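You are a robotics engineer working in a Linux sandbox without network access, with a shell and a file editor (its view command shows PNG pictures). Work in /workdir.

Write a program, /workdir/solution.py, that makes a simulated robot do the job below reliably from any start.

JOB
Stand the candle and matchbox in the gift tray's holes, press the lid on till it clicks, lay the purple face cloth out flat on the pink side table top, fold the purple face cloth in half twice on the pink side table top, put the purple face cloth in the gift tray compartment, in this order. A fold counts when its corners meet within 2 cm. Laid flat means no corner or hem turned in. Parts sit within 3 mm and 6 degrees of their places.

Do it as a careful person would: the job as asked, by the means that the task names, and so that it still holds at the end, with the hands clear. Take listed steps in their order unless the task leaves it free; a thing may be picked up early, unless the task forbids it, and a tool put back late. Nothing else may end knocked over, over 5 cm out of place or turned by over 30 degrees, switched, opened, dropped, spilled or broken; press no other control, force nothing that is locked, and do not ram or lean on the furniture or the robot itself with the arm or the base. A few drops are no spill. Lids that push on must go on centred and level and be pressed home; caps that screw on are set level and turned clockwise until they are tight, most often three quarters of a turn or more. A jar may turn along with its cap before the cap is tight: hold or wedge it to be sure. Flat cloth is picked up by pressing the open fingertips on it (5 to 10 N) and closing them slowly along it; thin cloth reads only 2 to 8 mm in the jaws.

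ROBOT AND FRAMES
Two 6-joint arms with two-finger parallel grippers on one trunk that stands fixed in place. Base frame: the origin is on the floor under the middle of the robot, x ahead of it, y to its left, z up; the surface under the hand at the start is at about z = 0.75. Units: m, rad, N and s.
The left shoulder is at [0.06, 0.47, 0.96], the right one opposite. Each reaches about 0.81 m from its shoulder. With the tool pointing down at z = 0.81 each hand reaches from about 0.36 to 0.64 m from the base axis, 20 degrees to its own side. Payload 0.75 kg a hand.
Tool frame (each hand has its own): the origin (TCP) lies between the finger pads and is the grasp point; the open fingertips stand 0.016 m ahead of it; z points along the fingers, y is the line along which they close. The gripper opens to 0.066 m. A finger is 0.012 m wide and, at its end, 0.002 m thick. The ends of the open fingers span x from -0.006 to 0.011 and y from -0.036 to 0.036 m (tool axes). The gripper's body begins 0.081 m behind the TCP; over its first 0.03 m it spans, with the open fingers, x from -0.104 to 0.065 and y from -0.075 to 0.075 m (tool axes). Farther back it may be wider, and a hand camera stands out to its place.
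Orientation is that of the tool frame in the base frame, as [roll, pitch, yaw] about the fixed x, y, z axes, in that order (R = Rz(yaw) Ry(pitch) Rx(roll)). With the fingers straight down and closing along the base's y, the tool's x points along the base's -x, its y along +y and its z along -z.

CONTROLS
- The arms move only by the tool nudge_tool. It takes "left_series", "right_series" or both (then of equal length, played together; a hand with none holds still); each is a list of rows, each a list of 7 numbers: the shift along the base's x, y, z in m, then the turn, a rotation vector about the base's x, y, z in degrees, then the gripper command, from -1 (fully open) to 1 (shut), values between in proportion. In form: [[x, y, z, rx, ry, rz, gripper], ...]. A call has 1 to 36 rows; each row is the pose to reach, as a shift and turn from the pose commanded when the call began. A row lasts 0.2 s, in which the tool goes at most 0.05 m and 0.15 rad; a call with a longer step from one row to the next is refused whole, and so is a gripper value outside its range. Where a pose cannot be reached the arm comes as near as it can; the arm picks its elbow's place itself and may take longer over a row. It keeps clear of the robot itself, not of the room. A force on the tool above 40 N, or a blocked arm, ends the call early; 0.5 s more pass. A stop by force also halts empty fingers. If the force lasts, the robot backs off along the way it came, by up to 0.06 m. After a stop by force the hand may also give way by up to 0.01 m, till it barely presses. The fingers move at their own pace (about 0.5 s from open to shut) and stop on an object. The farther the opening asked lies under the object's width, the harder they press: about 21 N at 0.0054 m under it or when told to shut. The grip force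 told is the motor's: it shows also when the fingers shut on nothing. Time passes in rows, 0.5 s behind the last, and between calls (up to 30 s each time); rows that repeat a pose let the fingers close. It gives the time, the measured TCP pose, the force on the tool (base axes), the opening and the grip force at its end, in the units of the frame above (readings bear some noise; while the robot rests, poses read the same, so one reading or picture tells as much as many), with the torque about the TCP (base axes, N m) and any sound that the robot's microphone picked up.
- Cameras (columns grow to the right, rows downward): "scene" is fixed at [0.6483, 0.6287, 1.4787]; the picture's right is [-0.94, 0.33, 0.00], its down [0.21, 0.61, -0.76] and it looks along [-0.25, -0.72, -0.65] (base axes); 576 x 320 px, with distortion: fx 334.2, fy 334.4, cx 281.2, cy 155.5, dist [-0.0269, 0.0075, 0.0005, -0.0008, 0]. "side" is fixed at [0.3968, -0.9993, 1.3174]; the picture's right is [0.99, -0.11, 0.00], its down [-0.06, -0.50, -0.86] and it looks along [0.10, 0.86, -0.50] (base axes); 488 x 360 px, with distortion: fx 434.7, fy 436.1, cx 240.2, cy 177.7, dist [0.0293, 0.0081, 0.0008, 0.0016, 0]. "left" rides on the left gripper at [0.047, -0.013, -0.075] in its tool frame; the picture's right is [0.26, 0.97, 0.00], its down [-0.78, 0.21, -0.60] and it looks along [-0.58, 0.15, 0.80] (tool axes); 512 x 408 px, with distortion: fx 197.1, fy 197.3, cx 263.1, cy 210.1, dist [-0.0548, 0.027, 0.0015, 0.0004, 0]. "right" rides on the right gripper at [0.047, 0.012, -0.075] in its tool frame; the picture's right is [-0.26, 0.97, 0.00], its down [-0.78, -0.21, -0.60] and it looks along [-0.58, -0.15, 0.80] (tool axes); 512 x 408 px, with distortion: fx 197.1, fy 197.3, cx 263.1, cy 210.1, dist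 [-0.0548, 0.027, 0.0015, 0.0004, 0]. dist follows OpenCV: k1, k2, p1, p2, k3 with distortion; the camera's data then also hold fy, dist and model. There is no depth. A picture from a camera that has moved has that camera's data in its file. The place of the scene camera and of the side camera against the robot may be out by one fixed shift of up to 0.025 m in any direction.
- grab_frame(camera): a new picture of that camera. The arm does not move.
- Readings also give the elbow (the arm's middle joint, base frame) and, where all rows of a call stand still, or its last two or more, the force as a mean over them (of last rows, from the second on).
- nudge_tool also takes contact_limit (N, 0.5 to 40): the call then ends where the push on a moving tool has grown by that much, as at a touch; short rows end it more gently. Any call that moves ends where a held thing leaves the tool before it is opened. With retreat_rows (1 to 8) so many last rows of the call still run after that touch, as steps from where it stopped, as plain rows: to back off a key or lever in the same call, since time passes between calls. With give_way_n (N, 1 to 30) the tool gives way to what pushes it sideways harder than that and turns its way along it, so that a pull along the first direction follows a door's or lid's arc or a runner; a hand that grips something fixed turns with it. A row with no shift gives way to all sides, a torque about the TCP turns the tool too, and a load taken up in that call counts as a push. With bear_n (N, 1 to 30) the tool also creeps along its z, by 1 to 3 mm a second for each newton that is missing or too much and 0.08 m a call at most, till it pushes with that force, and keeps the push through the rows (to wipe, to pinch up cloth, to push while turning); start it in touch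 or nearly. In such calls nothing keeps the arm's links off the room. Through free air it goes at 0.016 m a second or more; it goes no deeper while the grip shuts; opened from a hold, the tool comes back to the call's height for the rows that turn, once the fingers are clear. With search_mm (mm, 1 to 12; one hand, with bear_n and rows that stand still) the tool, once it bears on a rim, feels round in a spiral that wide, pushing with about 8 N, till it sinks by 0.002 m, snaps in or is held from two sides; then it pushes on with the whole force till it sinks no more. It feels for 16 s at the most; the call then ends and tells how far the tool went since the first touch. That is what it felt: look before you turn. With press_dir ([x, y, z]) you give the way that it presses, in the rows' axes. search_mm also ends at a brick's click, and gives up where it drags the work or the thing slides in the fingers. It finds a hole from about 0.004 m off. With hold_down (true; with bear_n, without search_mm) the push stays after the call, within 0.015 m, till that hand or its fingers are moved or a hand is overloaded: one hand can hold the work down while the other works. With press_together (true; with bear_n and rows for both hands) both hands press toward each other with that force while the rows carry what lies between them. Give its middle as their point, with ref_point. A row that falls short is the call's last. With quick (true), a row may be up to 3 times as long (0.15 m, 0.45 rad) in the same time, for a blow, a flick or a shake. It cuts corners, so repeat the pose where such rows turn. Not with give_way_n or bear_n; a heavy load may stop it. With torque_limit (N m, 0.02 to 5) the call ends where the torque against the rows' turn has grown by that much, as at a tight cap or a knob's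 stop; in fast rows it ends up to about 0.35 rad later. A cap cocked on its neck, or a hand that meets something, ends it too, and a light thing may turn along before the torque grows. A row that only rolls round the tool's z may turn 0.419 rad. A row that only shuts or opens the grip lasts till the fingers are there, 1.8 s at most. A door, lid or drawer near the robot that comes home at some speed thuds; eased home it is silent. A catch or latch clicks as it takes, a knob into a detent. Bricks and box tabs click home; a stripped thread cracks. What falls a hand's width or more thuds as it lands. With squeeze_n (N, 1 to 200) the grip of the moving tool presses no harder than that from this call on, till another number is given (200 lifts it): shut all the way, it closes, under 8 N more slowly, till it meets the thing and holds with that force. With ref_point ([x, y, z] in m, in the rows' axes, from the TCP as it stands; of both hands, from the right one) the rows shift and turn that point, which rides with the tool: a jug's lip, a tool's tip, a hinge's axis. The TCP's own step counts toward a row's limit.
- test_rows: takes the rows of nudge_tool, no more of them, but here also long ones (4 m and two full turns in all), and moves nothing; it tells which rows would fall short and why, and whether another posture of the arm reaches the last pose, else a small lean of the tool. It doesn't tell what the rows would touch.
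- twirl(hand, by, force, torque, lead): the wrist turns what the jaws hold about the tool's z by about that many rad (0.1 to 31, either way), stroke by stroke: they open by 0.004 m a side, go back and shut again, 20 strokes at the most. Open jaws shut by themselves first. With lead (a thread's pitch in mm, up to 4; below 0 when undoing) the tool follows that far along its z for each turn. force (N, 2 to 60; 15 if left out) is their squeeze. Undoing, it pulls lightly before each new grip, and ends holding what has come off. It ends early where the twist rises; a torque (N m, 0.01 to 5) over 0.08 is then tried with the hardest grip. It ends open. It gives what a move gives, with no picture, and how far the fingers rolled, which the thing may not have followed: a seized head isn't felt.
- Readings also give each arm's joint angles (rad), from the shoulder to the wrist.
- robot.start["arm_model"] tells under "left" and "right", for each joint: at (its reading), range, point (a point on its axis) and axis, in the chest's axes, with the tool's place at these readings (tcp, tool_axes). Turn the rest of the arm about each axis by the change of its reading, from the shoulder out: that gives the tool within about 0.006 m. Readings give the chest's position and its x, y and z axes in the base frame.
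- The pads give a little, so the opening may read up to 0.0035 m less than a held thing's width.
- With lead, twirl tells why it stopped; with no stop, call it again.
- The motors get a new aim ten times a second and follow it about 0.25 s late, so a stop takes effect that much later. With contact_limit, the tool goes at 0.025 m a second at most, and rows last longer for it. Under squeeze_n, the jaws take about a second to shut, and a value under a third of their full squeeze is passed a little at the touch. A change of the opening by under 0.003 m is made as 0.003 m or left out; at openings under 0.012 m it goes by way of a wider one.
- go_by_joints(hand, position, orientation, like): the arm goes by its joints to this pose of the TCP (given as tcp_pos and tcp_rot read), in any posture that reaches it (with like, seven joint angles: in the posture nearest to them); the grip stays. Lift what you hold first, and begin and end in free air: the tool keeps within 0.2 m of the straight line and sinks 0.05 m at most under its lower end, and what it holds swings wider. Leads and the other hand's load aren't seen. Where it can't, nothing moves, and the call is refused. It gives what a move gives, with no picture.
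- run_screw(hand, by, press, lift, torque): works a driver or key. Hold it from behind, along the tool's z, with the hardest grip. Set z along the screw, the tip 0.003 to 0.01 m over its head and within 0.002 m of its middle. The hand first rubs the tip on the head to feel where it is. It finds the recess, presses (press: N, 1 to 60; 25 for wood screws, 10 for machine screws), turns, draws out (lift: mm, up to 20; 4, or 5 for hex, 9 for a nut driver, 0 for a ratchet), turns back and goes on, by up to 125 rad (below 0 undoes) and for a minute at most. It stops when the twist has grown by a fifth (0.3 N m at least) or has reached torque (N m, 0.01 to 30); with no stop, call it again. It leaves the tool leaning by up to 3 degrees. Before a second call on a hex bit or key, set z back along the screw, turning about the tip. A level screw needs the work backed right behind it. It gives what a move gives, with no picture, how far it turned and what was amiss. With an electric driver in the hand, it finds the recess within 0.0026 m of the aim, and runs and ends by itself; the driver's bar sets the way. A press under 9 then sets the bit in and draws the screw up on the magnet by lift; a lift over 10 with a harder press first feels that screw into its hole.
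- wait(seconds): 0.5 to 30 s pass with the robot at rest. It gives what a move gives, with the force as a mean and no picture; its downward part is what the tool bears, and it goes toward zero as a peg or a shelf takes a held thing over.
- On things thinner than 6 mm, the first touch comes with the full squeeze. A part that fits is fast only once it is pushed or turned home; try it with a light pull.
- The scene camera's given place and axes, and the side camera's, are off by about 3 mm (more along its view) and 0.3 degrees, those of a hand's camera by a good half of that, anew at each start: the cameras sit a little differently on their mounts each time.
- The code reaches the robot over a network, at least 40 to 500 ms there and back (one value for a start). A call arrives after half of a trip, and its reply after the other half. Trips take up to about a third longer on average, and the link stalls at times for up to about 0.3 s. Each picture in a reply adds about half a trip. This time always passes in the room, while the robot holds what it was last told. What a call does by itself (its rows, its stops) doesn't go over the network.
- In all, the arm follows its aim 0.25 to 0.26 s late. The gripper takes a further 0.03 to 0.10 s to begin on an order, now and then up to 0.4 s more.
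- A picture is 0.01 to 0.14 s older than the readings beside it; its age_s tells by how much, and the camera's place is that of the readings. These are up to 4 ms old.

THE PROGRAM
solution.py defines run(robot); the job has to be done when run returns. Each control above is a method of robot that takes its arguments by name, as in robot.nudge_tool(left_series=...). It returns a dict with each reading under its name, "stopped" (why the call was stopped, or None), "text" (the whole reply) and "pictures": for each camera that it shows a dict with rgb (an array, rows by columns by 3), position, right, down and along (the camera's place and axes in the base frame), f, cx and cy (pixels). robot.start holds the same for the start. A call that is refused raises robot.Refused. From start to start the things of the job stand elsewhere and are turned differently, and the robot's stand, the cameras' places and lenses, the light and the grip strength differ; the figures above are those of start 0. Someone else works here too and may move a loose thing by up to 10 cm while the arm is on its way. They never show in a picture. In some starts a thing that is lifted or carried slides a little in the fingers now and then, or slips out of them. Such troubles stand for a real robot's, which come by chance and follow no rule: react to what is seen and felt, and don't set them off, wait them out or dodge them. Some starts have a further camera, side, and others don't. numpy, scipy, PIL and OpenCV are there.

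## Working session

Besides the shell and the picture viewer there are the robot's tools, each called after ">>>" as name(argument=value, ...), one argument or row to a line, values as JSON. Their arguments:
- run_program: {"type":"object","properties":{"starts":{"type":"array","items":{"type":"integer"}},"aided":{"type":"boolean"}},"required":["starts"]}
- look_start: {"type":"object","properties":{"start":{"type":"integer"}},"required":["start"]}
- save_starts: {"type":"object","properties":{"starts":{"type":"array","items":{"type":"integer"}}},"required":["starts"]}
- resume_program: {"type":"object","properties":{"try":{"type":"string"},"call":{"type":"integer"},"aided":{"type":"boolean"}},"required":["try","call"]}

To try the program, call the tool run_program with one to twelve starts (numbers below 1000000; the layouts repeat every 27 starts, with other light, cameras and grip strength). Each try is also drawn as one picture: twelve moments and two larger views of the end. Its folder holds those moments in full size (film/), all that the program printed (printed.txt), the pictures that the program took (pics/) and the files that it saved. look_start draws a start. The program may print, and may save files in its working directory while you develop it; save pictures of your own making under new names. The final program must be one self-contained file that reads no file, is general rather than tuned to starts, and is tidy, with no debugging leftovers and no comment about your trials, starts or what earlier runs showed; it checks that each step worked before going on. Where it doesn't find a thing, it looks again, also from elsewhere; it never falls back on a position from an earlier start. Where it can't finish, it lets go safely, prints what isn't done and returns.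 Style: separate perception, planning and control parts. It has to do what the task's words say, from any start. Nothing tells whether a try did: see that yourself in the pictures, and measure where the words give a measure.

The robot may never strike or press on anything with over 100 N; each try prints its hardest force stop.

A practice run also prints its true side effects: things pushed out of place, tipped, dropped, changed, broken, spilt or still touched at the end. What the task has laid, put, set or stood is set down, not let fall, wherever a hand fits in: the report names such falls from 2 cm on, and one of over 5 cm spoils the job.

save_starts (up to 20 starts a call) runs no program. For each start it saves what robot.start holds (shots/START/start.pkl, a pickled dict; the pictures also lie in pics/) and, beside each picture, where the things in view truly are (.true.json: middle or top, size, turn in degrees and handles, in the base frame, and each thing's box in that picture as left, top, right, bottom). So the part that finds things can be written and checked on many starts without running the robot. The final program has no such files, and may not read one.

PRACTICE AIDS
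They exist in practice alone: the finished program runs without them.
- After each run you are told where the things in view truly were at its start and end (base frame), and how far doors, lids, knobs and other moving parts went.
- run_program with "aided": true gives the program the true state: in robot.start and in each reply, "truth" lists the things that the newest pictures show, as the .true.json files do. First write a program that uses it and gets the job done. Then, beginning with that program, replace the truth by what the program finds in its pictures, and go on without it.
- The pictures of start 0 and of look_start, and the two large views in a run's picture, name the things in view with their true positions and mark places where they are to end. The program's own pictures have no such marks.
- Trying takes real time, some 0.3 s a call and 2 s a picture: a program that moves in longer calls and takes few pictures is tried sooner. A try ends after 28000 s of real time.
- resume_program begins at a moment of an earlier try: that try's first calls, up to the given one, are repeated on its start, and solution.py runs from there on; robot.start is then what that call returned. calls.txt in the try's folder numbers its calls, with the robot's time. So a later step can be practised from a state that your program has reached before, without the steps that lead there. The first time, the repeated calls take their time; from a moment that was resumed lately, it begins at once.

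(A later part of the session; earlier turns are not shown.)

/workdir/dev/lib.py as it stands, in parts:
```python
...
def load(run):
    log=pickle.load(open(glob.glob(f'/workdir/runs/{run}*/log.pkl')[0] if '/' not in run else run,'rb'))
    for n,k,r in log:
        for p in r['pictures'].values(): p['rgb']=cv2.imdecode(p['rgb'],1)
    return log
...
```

View /tmp/a149.png

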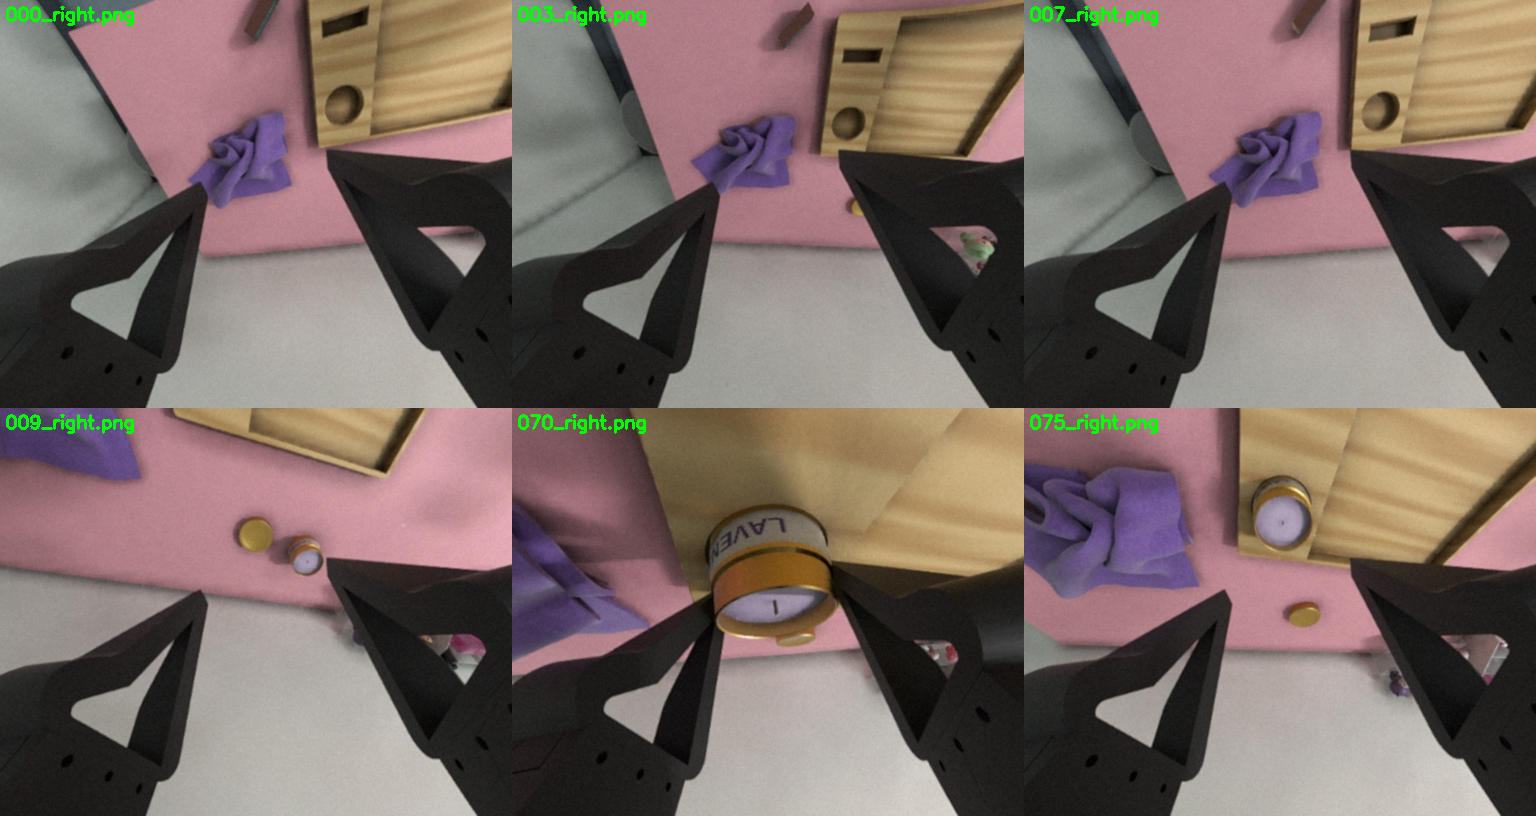

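```bash
cd /workdir; cat dev/src/20_view.py
```

```text
# ======================================================================================
# Perception
# ======================================================================================

# Colours are held as log(red / green), log(blue / green), log(brightness) and the amount of yellow.
# An edge is known by the way in which these change outwards.
PINK = np.array([0.30, 0.05])
RIM_EDGE = np.array([0.0, 0.0, 0.0, -1.0])
FOOT_EDGE = np.array([0.0, 1.0, 0.0, 0.0])
TABLE_EDGE = np.array([-1.0, 0.0, 0.0, 0.0])
FINGER_EDGE = np.array([0.0, 0.0, 0.5, 0.0])


def camera_pose(picture):
    axes = np.transpose([picture["right"], picture["down"], picture["along"]])
    return frame(Rotation.from_matrix(axes).as_matrix(), picture["position"])


def grown(mask, radius):
    disc = cv2.getStructuringElement(cv2.MORPH_ELLIPSE, (2 * radius + 1,) * 2)
    return cv2.dilate(mask.astype(np.uint8), disc) > 0


def shrunk(mask, radius):
    return ~grown(~mask, radius)


def blobs(mask, least):
    """Connected regions of at least that many pixels, the largest first."""
    count, labels, stats, _ = cv2.connectedComponentsWithStats(mask.astype(np.uint8))
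    areas = stats[:, cv2.CC_STAT_AREA]
    return [labels == k for k in sorted(range(1, count), key=lambda k: -areas[k]) if areas[k] >= least]


def sample(image, uv, outside=None):
    mode = dict(mode="nearest") if outside is None else dict(mode="constant", cval=outside)
    return map_coordinates(image, [uv[..., 1], uv[..., 0]], order=1, output=np.float32, **mode)


class View:
    """A picture with its camera: projection, colour classes and edge search."""

    def __init__(self, picture):
        self.rgb = np.asarray(picture["rgb"])
        self.pose = camera_pose(picture)
        self.focal = np.array([picture["f"], picture.get("fy", picture["f"])])
        self.centre = np.array([picture["cx"], picture["cy"]])
        self.distortion = np.array(picture.get("dist", np.zeros(5)), float)
        self.hidden = self.covered = self.table = np.zeros(self.rgb.shape[:2], bool)
        red, green, blue = cv2.split(cv2.GaussianBlur(self.rgb.astype(np.float32), (0, 0), 0.7) + 6)
        self.colour = np.array([np.log(red / green), np.log(blue / green), np.log((red + green + blue) / 3)])
        tint, warmth = np.tensordot([[1, 1.3], [1, -1]], self.colour[:2] - PINK[:, None, None], 1)
        table = (np.abs(tint) < 0.15) & (np.abs(warmth) < 0.38) & (red > 90)
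        if table.mean() > 0.03:
            self.colour[:2] += (PINK - np.median(self.colour[:2, table], axis=1))[:, None, None]
            self.colour[2] -= np.median(self.colour[2, table])
        else:
            self.colour[2] -= np.log(160)
        redness, blueness, light = self.colour
        self.colour = np.array([redness, blueness, light, (PINK[1] - blueness) * np.exp(light)], np.float32)
        self.dark = light < -1.2
        self.pink = (np.hypot(redness - PINK[0], blueness - PINK[1]) < 0.115) & (light > -0.95)
        self.yellow = (blueness < -0.2) & (redness > 0) & (light > -1.5)
        self.gold = (blueness < -0.5) & (redness > 0)
        self.wax = (np.hypot(redness - 0.07, blueness - 0.13) < 0.085) & ~self.dark
        brown = (redness > 0.17) & (np.abs(blueness + 0.1) < 0.12) & (light < -0.6) & ~self.pink
        self.card = brown | (redness < -0.1)
        self.purple = (blueness - redness > 0.0) & (blueness > 0.2) & (redness > 0.04)

    def project(self, points):
        local = carry(invert(self.pose), points)
        x, y = np.moveaxis(local[..., :2] / np.maximum(local[..., 2:], 1e-3), -1, 0)
        k1, k2, p1, p2, k3 = self.distortion
        r2 = np.minimum(x * x + y * y, 3.5)
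        radial = 1 + r2 * (k1 + r2 * (k2 + r2 * k3))
        bent = np.stack([x * radial + 2 * p1 * x * y + p2 * (r2 + 2 * x * x),
                         y * radial + 2 * p2 * x * y + p1 * (r2 + 2 * y * y)], axis=-1)
        return np.clip(bent * self.focal + self.centre, -5000, 5000)

    def ground(self, uv, height=0.0):
        """Where the rays through these pixels meet a level plane over the table."""
        matrix = np.array([[self.focal[0], 0, self.centre[0]], [0, self.focal[1], self.centre[1]], [0, 0, 1]])
        flat = cv2.undistortPointsIter(np.asarray(uv, float).reshape(-1, 1, 2), matrix, self.distortion,
                                       None, None, (cv2.TERM_CRITERIA_COUNT, 20, 0))[:, 0]
        rays = np.c_[flat, np.ones(len(flat))] @ self.pose[:3, :3].T
        return self.pose[:3, 3] + rays * (TABLE_Z + height - self.pose[2, 3]) / np.minimum(rays[:, 2:], -1e-3)

    def sees(self, points):
        return sample(self.hidden, self.project(points), outside=1) < 0.5

    def region(self, outline):
        """Mask of the pixels inside a closed outline in space."""
        ends = np.roll(outline, -1, axis=0)
        dense = np.concatenate([np.linspace(a, b, 24, endpoint=False) for a, b in zip(outline, ends)])
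        mask = np.zeros(self.hidden.shape, np.uint8)
        return cv2.fillPoly(mask, [np.round(self.project(dense)).astype(np.int32)], 1) > 0

    def slopes(self, points, normals):
        """How far each point's image moves along its normal, per metre along x, y and z."""
        moved = self.project(points[:, None] + 1e-5 * np.eye(3)) - self.project(points)[:, None]
        return np.einsum("nkj,nj->nk", moved, normals) / 1e-5

    def normals(self, points, tangents, outwards):
        """Image normals of edges, pointing to the given side."""
        uv = self.project(points)
        along = unit(self.project(points + 1e-4 * tangents) - uv)
        normals = np.c_[along[:, 1], -along[:, 0]]
        return normals * np.sign(np.sum((self.project(points + 1e-4 * outwards) - uv) * normals, axis=1))[:, None]

    def find_edges(self, points, normals, radius, contrast):
        """The strongest colour step near each point, along its normal, and whether there is one.

        Only steps of the given contrast count, or with None any.
        """
        steps = np.arange(-radius - 2.5, radius + 2.6, 0.5)
        uv = self.project(points)
        lines = uv[:, None] + steps[None, :, None] * normals[:, None]
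        across = np.c_[normals[:, 1], -normals[:, 0]][:, None]
        profiles = np.array([sum(sample(channel, lines + k * across) for k in (-1.2, 0, 1.2)) / 3
                             for channel in self.colour])
        change = 2 * gaussian_filter1d(profiles, 1.6, axis=2, order=1, mode="nearest")
        if contrast is None:
            strength = np.linalg.norm(change[:3] * [[[1]], [[1]], [[0.4]]], axis=0)
        else:
            strength = np.einsum("knm,nk->nm", change, np.broadcast_to(contrast, (len(points), 4)))
        strength[sample(self.hidden, lines, outside=1) > 0] = 0
        rank = strength * np.exp(-0.5 * (steps / (1.5 * radius)) ** 2)
        best = 4 + np.argmax(rank[:, 4:-4], axis=1)
        before, peak, after = (strength[np.arange(len(best)), best + k] for k in (-1, 0, 1))
        found = (peak > 0.03) & (np.minimum(before, after) > 0) & (peak > 0.97 * np.maximum(before, after))
        offset = steps[best] + 0.5 * np.clip(0.5 * (before - after) / (before - 2 * peak + after - 1e-9), -1, 1)
        return uv + offset[:, None] * normals, found


def robust_weights(errors, scale):
    return 1 / (1 + (errors / scale) ** 2) ** 2


def finger_outlines(opening):
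    return [FINGER_OUTLINE * [1, sign, 1] + [0, sign * opening / 2, 0] for sign in (1, -1)]


def finger_mask(view, mount, opening):
    """Pixels that the hand's own fingers may cover."""
    pose, view.pose = view.pose, mount
    mask = np.zeros(view.hidden.shape, np.uint8)
    for outline in finger_outlines(opening):
        outer, inner, outer_back, inner_back = view.project(outline)
        far = [outer + 900 * unit(outer_back - outer), inner + 900 * unit(inner_back - inner)]
        cv2.fillPoly(mask, [np.round([inner, outer] + far).astype(np.int32)], 1)
    view.pose = pose
    below = np.arange(len(mask))[:, None] > outer[1] - 12
    return grown((mask > 0) | (view.dark & below & grown(mask, 40)), 3)


def fit_mount(picture, mount, opening):
    """The camera's pose in the tool frame, corrected by where it sees the fingers."""
    view = View(picture)
    points, tangents, outwards = [], [], []
    for outline in finger_outlines(opening):
        for a, b, count in ((0, 2, 12), (0, 1, 4), (1, 3, 12)):
            points += list(outline[a] + np.linspace(0.2, 0.75, count)[:, None] * (outline[b] - outline[a]))
            tangents += [outline[b] - outline[a]] * count
        outwards += list(points[len(outwards):] - outline.mean(axis=0))
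    points, tangents, outwards = np.array(points), np.array(tangents), np.array(outwards)
    view.colour[2] = 2 * np.exp(view.colour[2])
    shift = np.zeros(3)
    for radius in (14, 14, 7, 3, 2):
        view.pose = shifted(mount, shift)
        normals = view.normals(points, tangents, outwards)
        edges, found = view.find_edges(points, normals, radius, FINGER_EDGE)
        for _ in range(3):
            view.pose = shifted(mount, shift)
            errors = np.sum((view.project(points) - edges) * normals, axis=1)
            slopes = -view.slopes(points, normals)
            weighted = slopes.T * found * robust_weights(errors, radius / 1.5)
            prior = np.eye(3) / 0.002 ** 2
            shift = shift - np.linalg.solve(weighted @ slopes + prior, weighted @ errors + prior @ shift)
    return shifted(mount, shift)


def find_rectangle(views, inside, half, height, yaws):
    """Rough x, y and yaw of a rectangle from masks of its colour in several views."""
    cell = 0.008
    xs, ys = np.arange(-0.1, 1.3, cell), np.arange(-1.1, 1.1, cell)
    grid = at_height(np.stack(np.meshgrid(xs, ys, indexing="ij"), axis=-1), height)
    votes = np.zeros(grid.shape[:2], np.float32)
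    for view, mask in zip(views, inside):
        known = ~view.hidden & ~view.dark
        votes += sample(np.where(mask, 1.0, -1.0) * known, view.project(grid), outside=0)
    votes = np.clip(votes, -1, 1)
    reach = np.arange(-np.ceil(np.hypot(*half) / cell) - 4, np.ceil(np.hypot(*half) / cell) + 5) * cell
    offsets = np.stack(np.meshgrid(reach, reach, indexing="ij"), axis=-1)
    best = (-np.inf, None)
    for yaw in yaws:
        beyond = np.max(np.abs(offsets @ turn(UP * yaw)[:2, :2]) - half, axis=-1)
        kernel = np.where(beyond < 0, 1.0, np.where(beyond < 0.03, -1.0, 0.0)) * (beyond > -0.06)
        score = cv2.filter2D(votes, -1, kernel.astype(np.float32), borderType=cv2.BORDER_CONSTANT)
        i, j = np.unravel_index(np.argmax(score), score.shape)
        best = max(best, (score[i, j] / np.abs(kernel).sum(), (xs[i], ys[j], yaw)), key=lambda b: b[0])
    return np.array(best[1]) if best[0] > 0.25 else None


class World:
    """Kalman filter over both arms' joint errors and the places of the table and the tray.

    An arm's error is a fixed offset per joint, a sag that grows with each joint's load, and
    some play that is forgotten as the joints move.
    """

    ARM = {"left": np.arange(0, 15), "right": np.arange(15, 30)}
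    TABLE, TRAY = np.arange(30, 33), np.arange(33, 36)
    OFFSET_SD = np.array([0.015, 0.015, 0.015, 0.05, 0.04, 0.06])
    SAG_SD = np.array([0.008, 0.008, 0.006])
    PLAY_SD = np.array([0.0022, 0.0025, 0.003, 0.004, 0.004, 0.004])

    def __init__(self, start):
        chest = frame(np.transpose(start["chest axes"]), start["chest position"])
        self.linkage = {side: Linkage(start["arm_model"][side], chest) for side in SIDES}
        self.state, self.covariance, self.hole_level = np.zeros(36), np.eye(36), TRAY_FLOOR
        self.angles, self.reading, self.opening, self.upthrust, self.told_mount, self.mount = {}, {}, {}, {}, {}, {}
        for side in SIDES:
            index = self.ARM[side]
            self.covariance[index, index] = np.r_[self.OFFSET_SD, self.SAG_SD, self.PLAY_SD] ** 2
        self.take_readings(start)
        for side in SIDES:
            self._assume_small_tip_error(side)
            picture = start["pictures"][side]
            self.told_mount[side] = invert(self.reading[side]) @ camera_pose(picture)
            self.mount[side] = fit_mount(picture, self.told_mount[side], self.opening[side])

    def _assume_small_tip_error(self, side):
        effect = np.zeros((3, 36))
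        effect[:, self.ARM[side]] = self._corrected(side, self.angles[side], self.reading[side])[1][:3]
        spread = effect @ self.covariance @ effect.T + 0.006 ** 2 * np.eye(3)
        self.covariance -= self.covariance @ effect.T @ np.linalg.solve(spread, effect @ self.covariance)

    def _corrected(self, side, angles, reading):
        """True tool pose for a reading, and how it depends on the arm's part of the state."""
        linkage = self.linkage[side]
        told, jacobian, joints = linkage.forward(angles)
        wrist_load = np.clip(jacobian[2, 4] / 0.03, -1, 1)
        sag = np.zeros((6, 3))
        sag[[1, 2, 4], [0, 1, 2]] = jacobian[2, 1] / 0.4, jacobian[2, 2] / 0.3, wrist_load
        basis = np.c_[np.eye(6), sag, np.eye(6)]
        true = linkage.forward(angles + basis @ self.state[self.ARM[side]])[0]
        return true @ invert(told) @ reading, jacobian @ basis

    def take_readings(self, reply):
        for side in SIDES:
            angles = np.array(reply[side + "_joint angles"])[self.linkage[side].real]
            moved = np.abs(angles - self.angles.get(side, angles))
            kept = np.exp(-moved / 0.25) * np.where(moved > 0.0015, 0.85, 0.99)
            play = self.ARM[side][9:]
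            self.state[play] *= kept
            self.covariance[play] *= kept[:, None]
            self.covariance[:, play] *= kept
            self.covariance[play, play] += (1 - kept ** 2) * self.PLAY_SD ** 2
            self.angles[side] = angles
            rotation = Rotation.from_euler("xyz", reply[side + "_tcp_rot"]).as_matrix()
            self.reading[side] = frame(rotation, reply[side + "_tcp_pos"])
            self.opening[side], self.upthrust[side] = reply[side + "_width"], reply[side + "_wrist_force"][2]

    def tool(self, side):
        return self._corrected(side, self.angles[side], self.reading[side])[0]

    def tip(self, side):
        return carry(self.tool(side), FINGERTIP)

    def felt_height(self, side, height, doubt=0.002):
        """Correct an arm by the height over the table at which its fingers bear on something."""
        tool, effect = self._corrected(side, self.angles[side], self.reading[side])
        lowest = min(carry(tool, FINGER_END), key=lambda point: point[2])
        slope = np.zeros(36)
        slope[self.ARM[side]] = np.r_[UP, np.cross(lowest - tool[:3, 3], UP)] @ effect
        error, spread = lowest[2] - TABLE_Z - height, slope @ self.covariance @ slope + doubt ** 2
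        if abs(error) < 0.012:
            gain = self.covariance @ slope / spread
            self.state -= gain * error
            self.covariance -= spread * np.outer(gain, gain)
        return error

    def reading_for(self, side, pose, angles):
        """What the arm will read when it truly is at a pose, and its joint angles there."""
        angles = self.linkage[side].inverse(pose, angles)
        return invert(self._corrected(side, angles, pose)[0] @ invert(pose)) @ pose, angles

    @property
    def table(self):
        return on_table(*self.state[self.TABLE])

    @property
    def tray(self):
        return on_table(*self.state[self.TRAY])

    def in_tray(self, xy, height=0.0):
        return carry(self.tray, np.r_[xy, height])

    def floor(self, points):
        """The height over the table of what a thing would lie on at points of the plan."""
        local = carry(invert(self.tray), at_height(points))[..., :2]
        inside = [np.linalg.norm(local - ROUND_HOLE, axis=-1) < HOLE_RADIUS]
        inside += [np.all(np.abs(local - middle) < half, axis=-1)
                   for middle, half in ((SLOT, SLOT_HALF), (COMPARTMENT, COMPARTMENT_HALF), (0, TRAY_HALF))]
        return np.select(inside, [self.hole_level, TRAY_FLOOR, TRAY_FLOOR, TRAY_HEIGHT])[()]

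    def is_work_area(self, points):
        """Which points lie on the part of the table where the loose parts may be."""
        x, y, _ = carry(invert(self.table), points).T
        return (np.abs(x) < TABLE_HALF[0]) & (-TABLE_HALF[1] < y) & (y < 0.2) & ~self.is_cluttered(at_height(points))

    def is_cluttered(self, points):
        """Which points lie among the ornaments, in the wall or in the robot's platform."""
        x, y, z = carry(invert(self.table), points).T
        tops = [(points[:, 0] < PLATFORM[0]) * PLATFORM[1]]
        tops += [(x > from_x) * (y > from_y) * top for from_x, from_y, top in CLUTTER]
        return np.maximum(z, 0) < np.max(tops, axis=0)

    def is_free(self, points):
        """Whether points keep clear of the packed tray and of all that is not part of the job."""
        u, v, z = carry(invert(self.tray), points).T
        over_tray = (np.abs(u) < TRAY_HALF[0] + 0.008) & (np.abs(v) < TRAY_HALF[1] + 0.008)
        over_tray &= np.maximum(np.abs(u), np.abs(v - COMPARTMENT[1])) > COMPARTMENT_HALF - 0.008
        in_tray = over_tray & (z < np.where(v < ROUND_HOLE[1] + 0.04, 0.07, TRAY_HEIGHT + 0.006))
        return not np.any(in_tray | self.is_cluttered(points))

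    def table_mask(self, view, margin=0.0):
        rows, columns = view.hidden.shape
        uv = np.stack(np.meshgrid(np.arange(1.5, columns, 4), np.arange(1.5, rows, 4)), axis=-1)
        beyond = np.max(np.abs(carry(invert(self.table), view.ground(uv))[:, :2]) - TABLE_HALF, axis=1)
        return cv2.resize(beyond.reshape(uv.shape[:2]), (columns, rows)) < margin

    def tray_mask(self, view, margin=0.0):
        base = rectangle(TRAY_HALF + margin)
        foot, top = (carry(self.tray, np.c_[base, np.full(4, z)]) for z in (0, TRAY_HEIGHT))
        walls = [np.array([foot[k - 1], foot[k], top[k], top[k - 1]]) for k in range(4)]
        return np.any([view.region(face) for face in [top] + walls], axis=0)

    def guess(self, index, place):
        self.state[index] = place
        self.covariance[index], self.covariance[:, index] = 0, 0
        self.covariance[index, index] = np.array([0.025, 0.025, 0.05]) ** 2

    def find_table(self, views):
        place = find_rectangle(views, [v.pink | v.yellow | v.purple for v in views], TABLE_HALF, 0.0,
                               np.radians([-6, -3, 0, 3, 6]))
        if place is not None:
            self.guess(self.TABLE, place)
        return place is not None

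    def find_tray(self, views):
        over = [v.yellow & self.table_mask(v, 0.03) for v in views]
        place = find_rectangle(views, over, TRAY_HALF, TRAY_HEIGHT / 2, np.radians(np.arange(-90, 90, 5)))
        if place is not None:
            self.guess(self.TRAY, place)
        return place is not None

    def orient_tray(self, view):
        """Turn the tray's frame so that its slot lies where the picture shows one."""
        along = np.linspace(-0.018, 0.018, 7)
        line = np.c_[np.full(7, SLOT[0]), SLOT[1] + along, np.full(7, TRAY_HEIGHT)]
        darkness = []
        for flip in ([1, 1, 1], [-1, -1, 1]):
            inside, beside = (carry(self.tray, (line + [dx, 0, 0]) * flip) for dx in (0, 0.025))
            seen = view.sees(inside).all() and view.sees(beside).all()
            light = [sample(view.colour[2], view.project(points)).mean() for points in (beside, inside)]
            darkness.append(light[0] - light[1] if seen else 0.0)
        if max(darkness) > 0.2 and darkness[1] > darkness[0]:
            self.state[self.TRAY[2]] = wrap(self.state[self.TRAY[2]] + np.pi)
        return max(darkness) > 0.2

    def _edges(self, camera):
        """Points on the outlines of the tray and of the table near it, as a camera sees them.

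        Each comes with its tangent and outward direction and the number of its edge, the tray's from 4 on.
        """
        rows = []
        for first, pose, half, spacing in ((0, self.table, TABLE_HALF, 0.01), (4, self.tray, TRAY_HALF, 0.005)):
            eye, corners = carry(invert(pose), camera[:3, 3]), rectangle(half)
            for k, (a, b) in enumerate(zip(corners, np.roll(corners, -1, axis=0))):
                along = unit(b - a)
                out = np.array([along[1], -along[0]])
                outside = (eye[:2] - a) @ out / eye[2]
                if first and 0.02 < outside < 0.25:
                    continue
                distances = np.arange(0.01, np.linalg.norm(b - a) - 0.008, spacing)[:, None]
                points = carry(pose, np.r_[a, TRAY_HEIGHT * (first and outside < 0.1)] + distances * np.r_[along, 0])
                rows += [np.r_[point, pose[:3, :2] @ along, pose[:3, :2] @ out, first + k] for point in points]
        rows = np.array(rows)
        rows = rows[np.abs(carry(invert(self.table), rows[:, :3] - self.tray[:3, 3] + self.table[:3, 3])[:, 1]) < 0.6]
        return rows[:, :3], rows[:, 3:6], rows[:, 6:9], rows[:, 9].astype(int)

    def hand_view(self, side, picture):
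        """A hand's picture as a view, placed by what is known so far."""
        view = View(picture)
        self.reading[side] = view.pose @ invert(self.told_mount[side])
        view.side, view.angles, view.reading = side, self.angles[side], self.reading[side]
        view.hidden = finger_mask(view, self.mount[side], self.opening[side])
        view.pose = self.tool(side) @ self.mount[side]
        view.table = self.table_mask(view, -0.012)
        return view

    def _match_edges(self, view, radius):
        """Pair the outlines with a view's edges. Returns a function that gives their normal equations."""
        edges = self._edges(view.pose)
        free = view.sees(edges[0]) & (sample(view.covered | grown(view.purple, 3), view.project(edges[0])) < 0.5)
        points, tangents, outwards, edge = (values[free] for values in edges)
        on_tray, normals = edge >= 4, view.normals(points, tangents, outwards)
        contrast = np.where(points[:, 2:] > TABLE_Z + 0.01, RIM_EDGE, np.where(on_tray[:, None], FOOT_EDGE, TABLE_EDGE))
        pixels, found = view.find_edges(points, normals, radius, contrast)
        inside, outside = (sample(view.pink, pixels + step * normals) > 0.5 for step in (-2.5, 2.5))
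        found &= np.where(on_tray, sample(view.yellow, pixels - 2.5 * normals) > 0.5, inside & ~outside)
        variance = 0.4 ** 2 + np.bincount(edge, found, 8)[edge] * np.where(on_tray, 0.08, 0.25) ** 2 + (radius / 8) ** 2
        local = np.where(on_tray[:, None], carry(invert(self.tray), points), carry(invert(self.table), points))

        def equations():
            tool, effect = self._corrected(view.side, view.angles, view.reading)
            view.pose = tool @ self.mount[view.side]
            now = np.where(on_tray[:, None], carry(self.tray, local), carry(self.table, local))
            errors, slopes = np.sum((view.project(now) - pixels) * normals, axis=1), view.slopes(now, normals)
            jacobian = np.zeros((len(now), 36))
            jacobian[:, self.ARM[view.side]] = -np.c_[slopes, np.cross(now - tool[:3, 3], slopes)] @ effect
            for chosen, index in ((on_tray, self.TRAY), (~on_tray, self.TABLE)):
                spin = np.cross(now - at_height(self.state[index[:2]]), slopes)[:, 2]
                jacobian[:, index] = np.c_[slopes[:, :2], spin] * chosen[:, None]
            good = found & (np.abs(errors) < 1.3)
            view.tray_match, view.table_match = (good[chosen].mean() if chosen.sum() > 25 else 1.0
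                                                 for chosen in (on_tray, ~on_tray))
            weighted = jacobian.T * found * robust_weights(errors, 0.6 * radius) / variance
            return np.c_[weighted @ jacobian, weighted @ errors]

        return equations

    def _without_play(self, system, side):
        """A view's normal equations when the play in its joints is a matter of that view alone."""
        play = self.ARM[side][9:]
        stiffness = system[np.ix_(play, play)] + np.diag(self.PLAY_SD ** -2)
        system = system - system[:, play] @ np.linalg.solve(stiffness, system[play])
        system[play], system[:, play] = 0, 0
        return system

    def register(self, views, radii=(9, 5, 3, 2)):
        """Correct the state, and so the views' poses, by the edges in views from the hands.

        Each view's tray_match then tells what share of the tray's visible outline is where expected.
        """
        prior_state, prior = self.state.copy(), np.linalg.inv(self.covariance)
        for radius in radii:
            for view in views:
                view.pose = self._corrected(view.side, view.angles, view.reading)[0] @ self.mount[view.side]
            matches = [self._match_edges(view, radius) for view in views]
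            for _ in range(3):
                systems = [match() for match in matches]
                if len(views) > 1:
                    systems = [self._without_play(system, view.side) for system, view in zip(systems, views)]
                system = np.c_[prior, prior @ (self.state - prior_state)] + sum(systems)
                self.state -= np.linalg.solve(system[:, :-1], system[:, -1])
        self.covariance = np.linalg.inv(system[:, :-1])
        self.covariance[self.TRAY, self.TRAY] += np.array([2e-4, 2e-4, 1e-3]) ** 2

    def calibrate(self, views):
        """A first fit to several views at once, from far off. Tells whether they agree with it."""
        self.register(views, (32, 32, 24, 16, 12, 8, 5, 4))
        return min(view.tray_match for view in views) > 0.3

    def refind_tray(self, view, overview):
        """Look anew for a tray that does not match a hand's view. Nothing changes unless it then does."""
        before = self.state.copy(), self.covariance.copy(), view.pose
        if self.find_tray([view, overview]):
            yaw = self.TRAY[2]
            self.state[yaw] = before[0][yaw] + wrap(self.state[yaw] - before[0][yaw], np.pi)
            self.register([view], (32, 24, 16, 9, 5, 3, 2))
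        if not 0.6 < view.tray_match < 1:
            self.state, self.covariance, view.pose = before
```

```bash
cd /workdir; sed -n 1,75p dev/src/10_base.py; cat dev/t38.py | head -40; ls shots | tr '\n' ' '; ls runs/039_start150; cat runs/039_start150/pics/000_scene.true.json 2>/dev/null | head -c 1500
```

```text
"""Pack a gift tray with two arms: candle, matchbox, lid, then a flattened and folded face cloth.

The file has four parts: geometry, perception, control and planning. The motors' readings are a
few degrees out, so every hand picture is also used to calibrate its arm against the edges of the
table and the tray. Planning and control work in these corrected poses (4 x 4 matrices, base frame).
"""
from copy import copy
from dataclasses import dataclass
from functools import cache
from itertools import product

import cv2
import numpy as np
from scipy.ndimage import gaussian_filter1d, map_coordinates, maximum_filter, maximum_filter1d
from scipy.spatial.distance import pdist
from scipy.spatial.transform import Rotation

# Sizes of the things, in metres. The tray's frame has its y towards the compartment.
TABLE_Z = 0.75
TABLE_HALF = np.array([0.2605, 0.61])
TRAY_HALF = np.array([0.102, 0.141])
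TRAY_HEIGHT = 0.0243
TRAY_FLOOR = 0.005
ROUND_HOLE, HOLE_RADIUS = np.array([0.0421, -0.0986]), 0.029
SLOT, SLOT_HALF = np.array([-0.0561, -0.0987]), np.array([0.0085, 0.0275])
COMPARTMENT, COMPARTMENT_HALF = np.array([0.0, 0.039]), 0.095
CLOTH_SIDE = 0.27
CLOTH_THICKNESS = 0.004

# What the hands keep clear of: the front and the height of the robot's platform, and the parts
# of the table, in its frame, from an x and a y on, that hold other things up to a height.
PLATFORM = (0.205, 0.135)
CLUTTER = [(0.135, 0.075, 0.11), (0.09, 0.29, 0.13), (-0.3, 0.52, 0.06), (0.25, -1.0, 1.0)]

# The gripper, in its tool frame. A finger's outline is given for zero opening: both corners of
# its tip and a point on each of the two edges that lead back from them. The body's is one half.
FULL_OPENING = 0.066
FINGERTIP = np.array([0.003, 0.0, 0.016])
FINGER_END = np.array([[-0.004, 0.0, 0.015], [0.009, 0.0, 0.017]])
FINGER_OUTLINE = np.array([[8.25, 0.62, 17.96], [-0.64, -0.5, 14.93],
                           [18.75, 18.47, -29.87], [-17.28, 4.18, -30.08]]) / 1000
HAND_BODY = np.array([[0.065, 0.02], [0.02, 0.075], [-0.02, 0.075], [-0.055, 0.03], [-0.104, 0.02]])
SIDES = ("left", "right")
UP = np.array([0.0, 0.0, 1.0])


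class Unfinished(Exception):
    """A step cannot be completed."""


# ======================================================================================
# Geometry
# ======================================================================================

def unit(vector):
    return vector / (np.linalg.norm(vector, axis=-1, keepdims=True) + 1e-12)


def heading(angle):
    return np.array([np.cos(angle), np.sin(angle)])


def bearing(vector):
    return np.arctan2(vector[1], vector[0])


def left_of(vector):
    return unit(np.array([-vector[1], vector[0]]))


def crossing(point, direction, other_point, other_direction):
    share = np.linalg.lstsq(np.c_[direction, -other_direction], other_point - point, rcond=None)[0][0]
    return point + share * direction


exec(open('/workdir/dev/lib.py').read())
src=open('/workdir/dev/fake.py').read().replace("exec(open('/workdir/dev/xlib.py').read()); exec(open('/workdir/dev/ylib.py').read())","exec(open('/workdir/dev/xlib.py').read())")
exec(src); exec(open('/workdir/dev/wlib.py').read()); keep=lambda *a:DATA.append([0,0,0,{}]); START=0; __import__('os').chdir('/tmp')
w,hands=faked('017_start9'); pw=PartWork(hands)
for so in FITS:
    t=truth(so.name); pw.poses[so]=so.resting(t['centre'][:2],turn(UP*np.radians(t['yaw'])))
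Sighting.track=lambda s,p,*a:p; Sighting.in_jaws=lambda s,p,*a:p; note=lambda *a:None
View.tray_match=1; P=dict(pw.poses); pw.take_stock(); pw.poses=P; pw.find=lambda so:pw.poses[so]
for so,wd in ((CANDLE,0.055),(MATCHBOX,0.014),(LID,0.056)):
    hands.robot.width=wd; print(pw.pick_up(so,pw.poses[so]),hands.robot.n); print(pw.put_in(so)); pw.let_go(so); print(pw.is_seated(so),hands.robot.n,hands.robot.short)
hands.robot.width=0.004; cw=ClothWork(hands); next(cw.find()); print(cw.near); o=cw.survey()
c=np.array([cw.place(*p) for p in ((0.025,0.04),(0.3,0.04),(0.3,0.31),(0.025,0.31))]); cw.idx=[0,1,2,3]; print(cw.has_room(c)); cw.first_fold(c); cw.folded_corners(2)
c=np.array([cw.place(*p) for p in ((0.16,0.04),(0.3,0.04),(0.3,0.31),(0.16,0.31))]); cw.second_fold(c)
c=np.array([cw.place(*p) for p in ((0.16,0.17),(0.3,0.17),(0.3,0.31),(0.16,0.31))]); cw.stack=c; cw.looks_neat=lambda w:True; cw.neat=True; cw.folded_corners=lambda n:c-c.mean(0)+cw.near; print(cw.corners_meet(0.012)); cw.slide('left',c,cw.place(0.14,0.118)); c=c-c.mean(0)+cw.place(0.14,0.118); print(hands.robot.n); hands.robot.width=0.009; cw.pack(c); cw.slide('right',c-c.mean(0)+cw.near+0.02,cw.near); print(hands.robot.n); withdraw(hands); print(hands.robot.short)
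0 1 10 11 12 13 14 15 16 17 18 19 2 20 21 22 23 24 25 26 27 28 29 3 30 31 32 33 34 35 36 37 38 39 4 5 6 7 8 9 calls.txt
film
film.png
pics
printed.txt
solution.py
```

```bash
cd /workdir; P=runs/039_start145/pics; ls $P | grep left.png | wc -l; python3 - <<'E'
import cv2,glob,numpy as np,json
fs=sorted(glob.glob('/workdir/runs/039_start145/pics/*_left.png'),key=lambda f:int(f.split('/')[-1].split('_')[0]))
ims=[]
for f in fs:
    j=json.load(open(f[:-4]+'.json'))
    if j['position'][2]<1.05: continue
    im=cv2.imread(f)[:260,60:460]; im=cv2.resize(im,(250,162),interpolation=cv2.INTER_AREA); cv2.putText(im,f.split('/')[-1][:4],(5,15),0,0.5,(0,255,0),1); ims.append(im)
print(len(ims))
ims=ims[-42:]
while len(ims)%7: ims.append(np.zeros_like(ims[0]))
cv2.imwrite('/tmp/a145.png',np.vstack([np.hstack(ims[i:i+7]) for i in range(0,len(ims),7)]))
E
```

```text
79
50
```

View /tmp/a145.png

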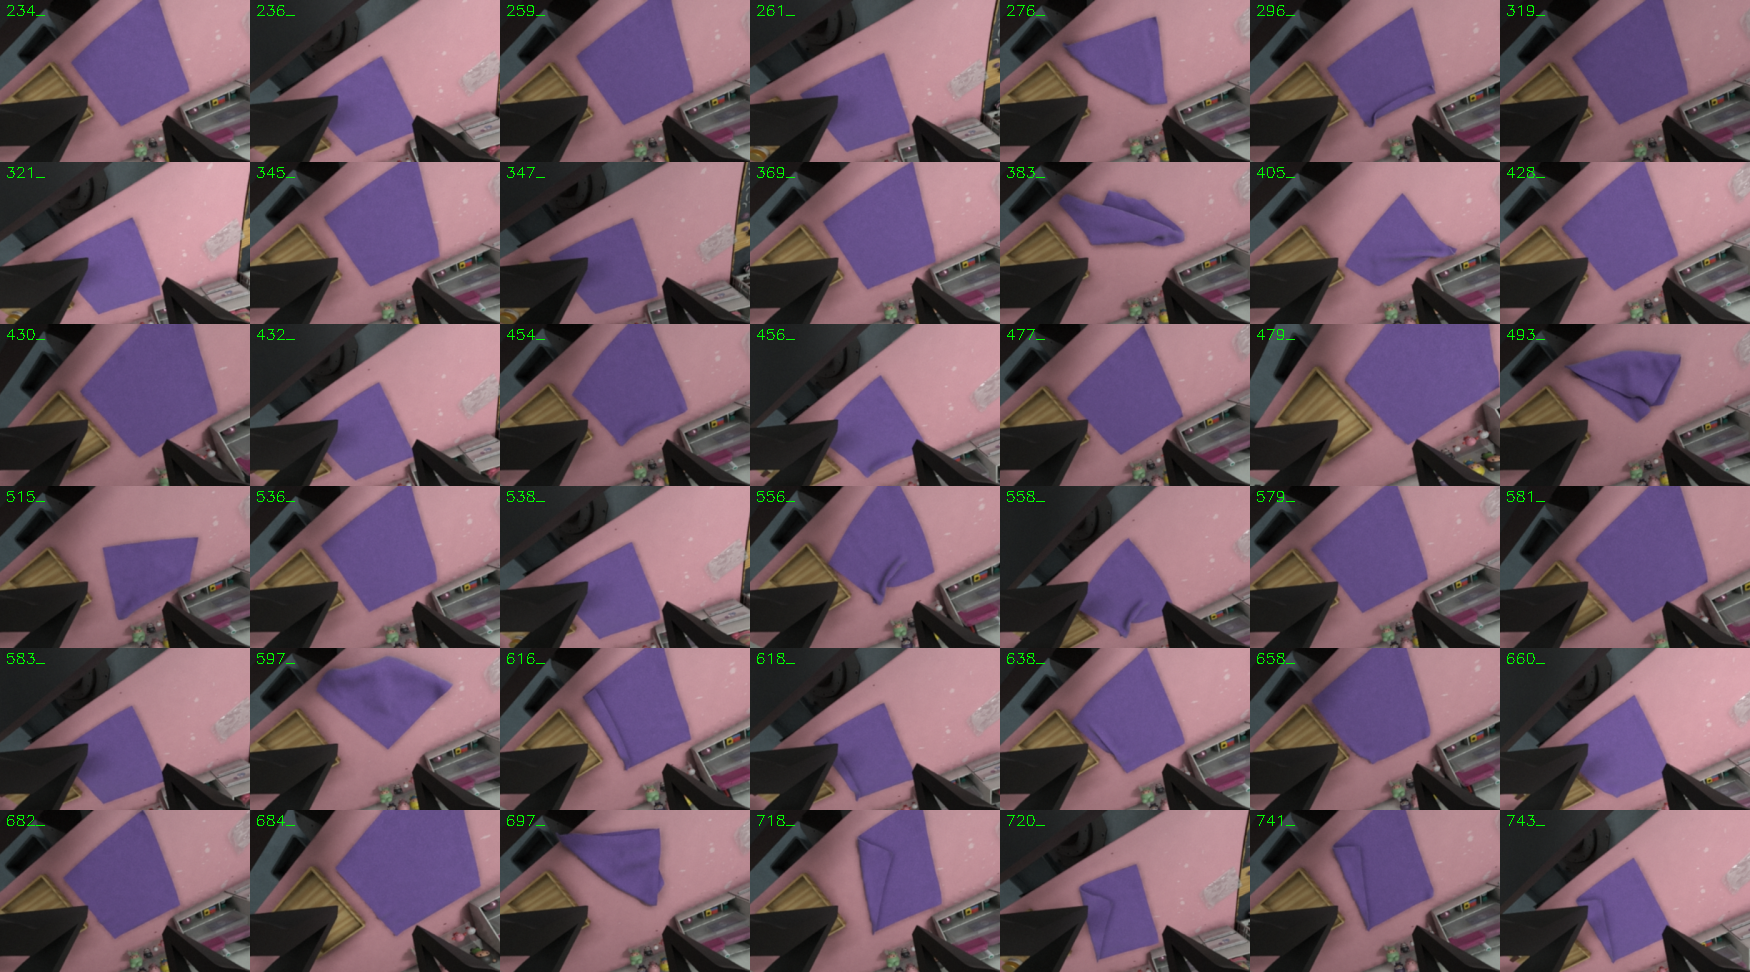

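>>> save_starts(
  starts=[145,149,150],
)

```text
shots/145: start.pkl, pics/000_scene.true.json, pics/000_right.true.json, pics/000_left.true.json, pics/000_side.true.json
shots/149: start.pkl, pics/000_scene.true.json, pics/000_right.true.json, pics/000_left.true.json, pics/000_side.true.json
shots/150: start.pkl, pics/000_scene.true.json, pics/000_right.true.json, pics/000_left.true.json, pics/000_side.true.json
```

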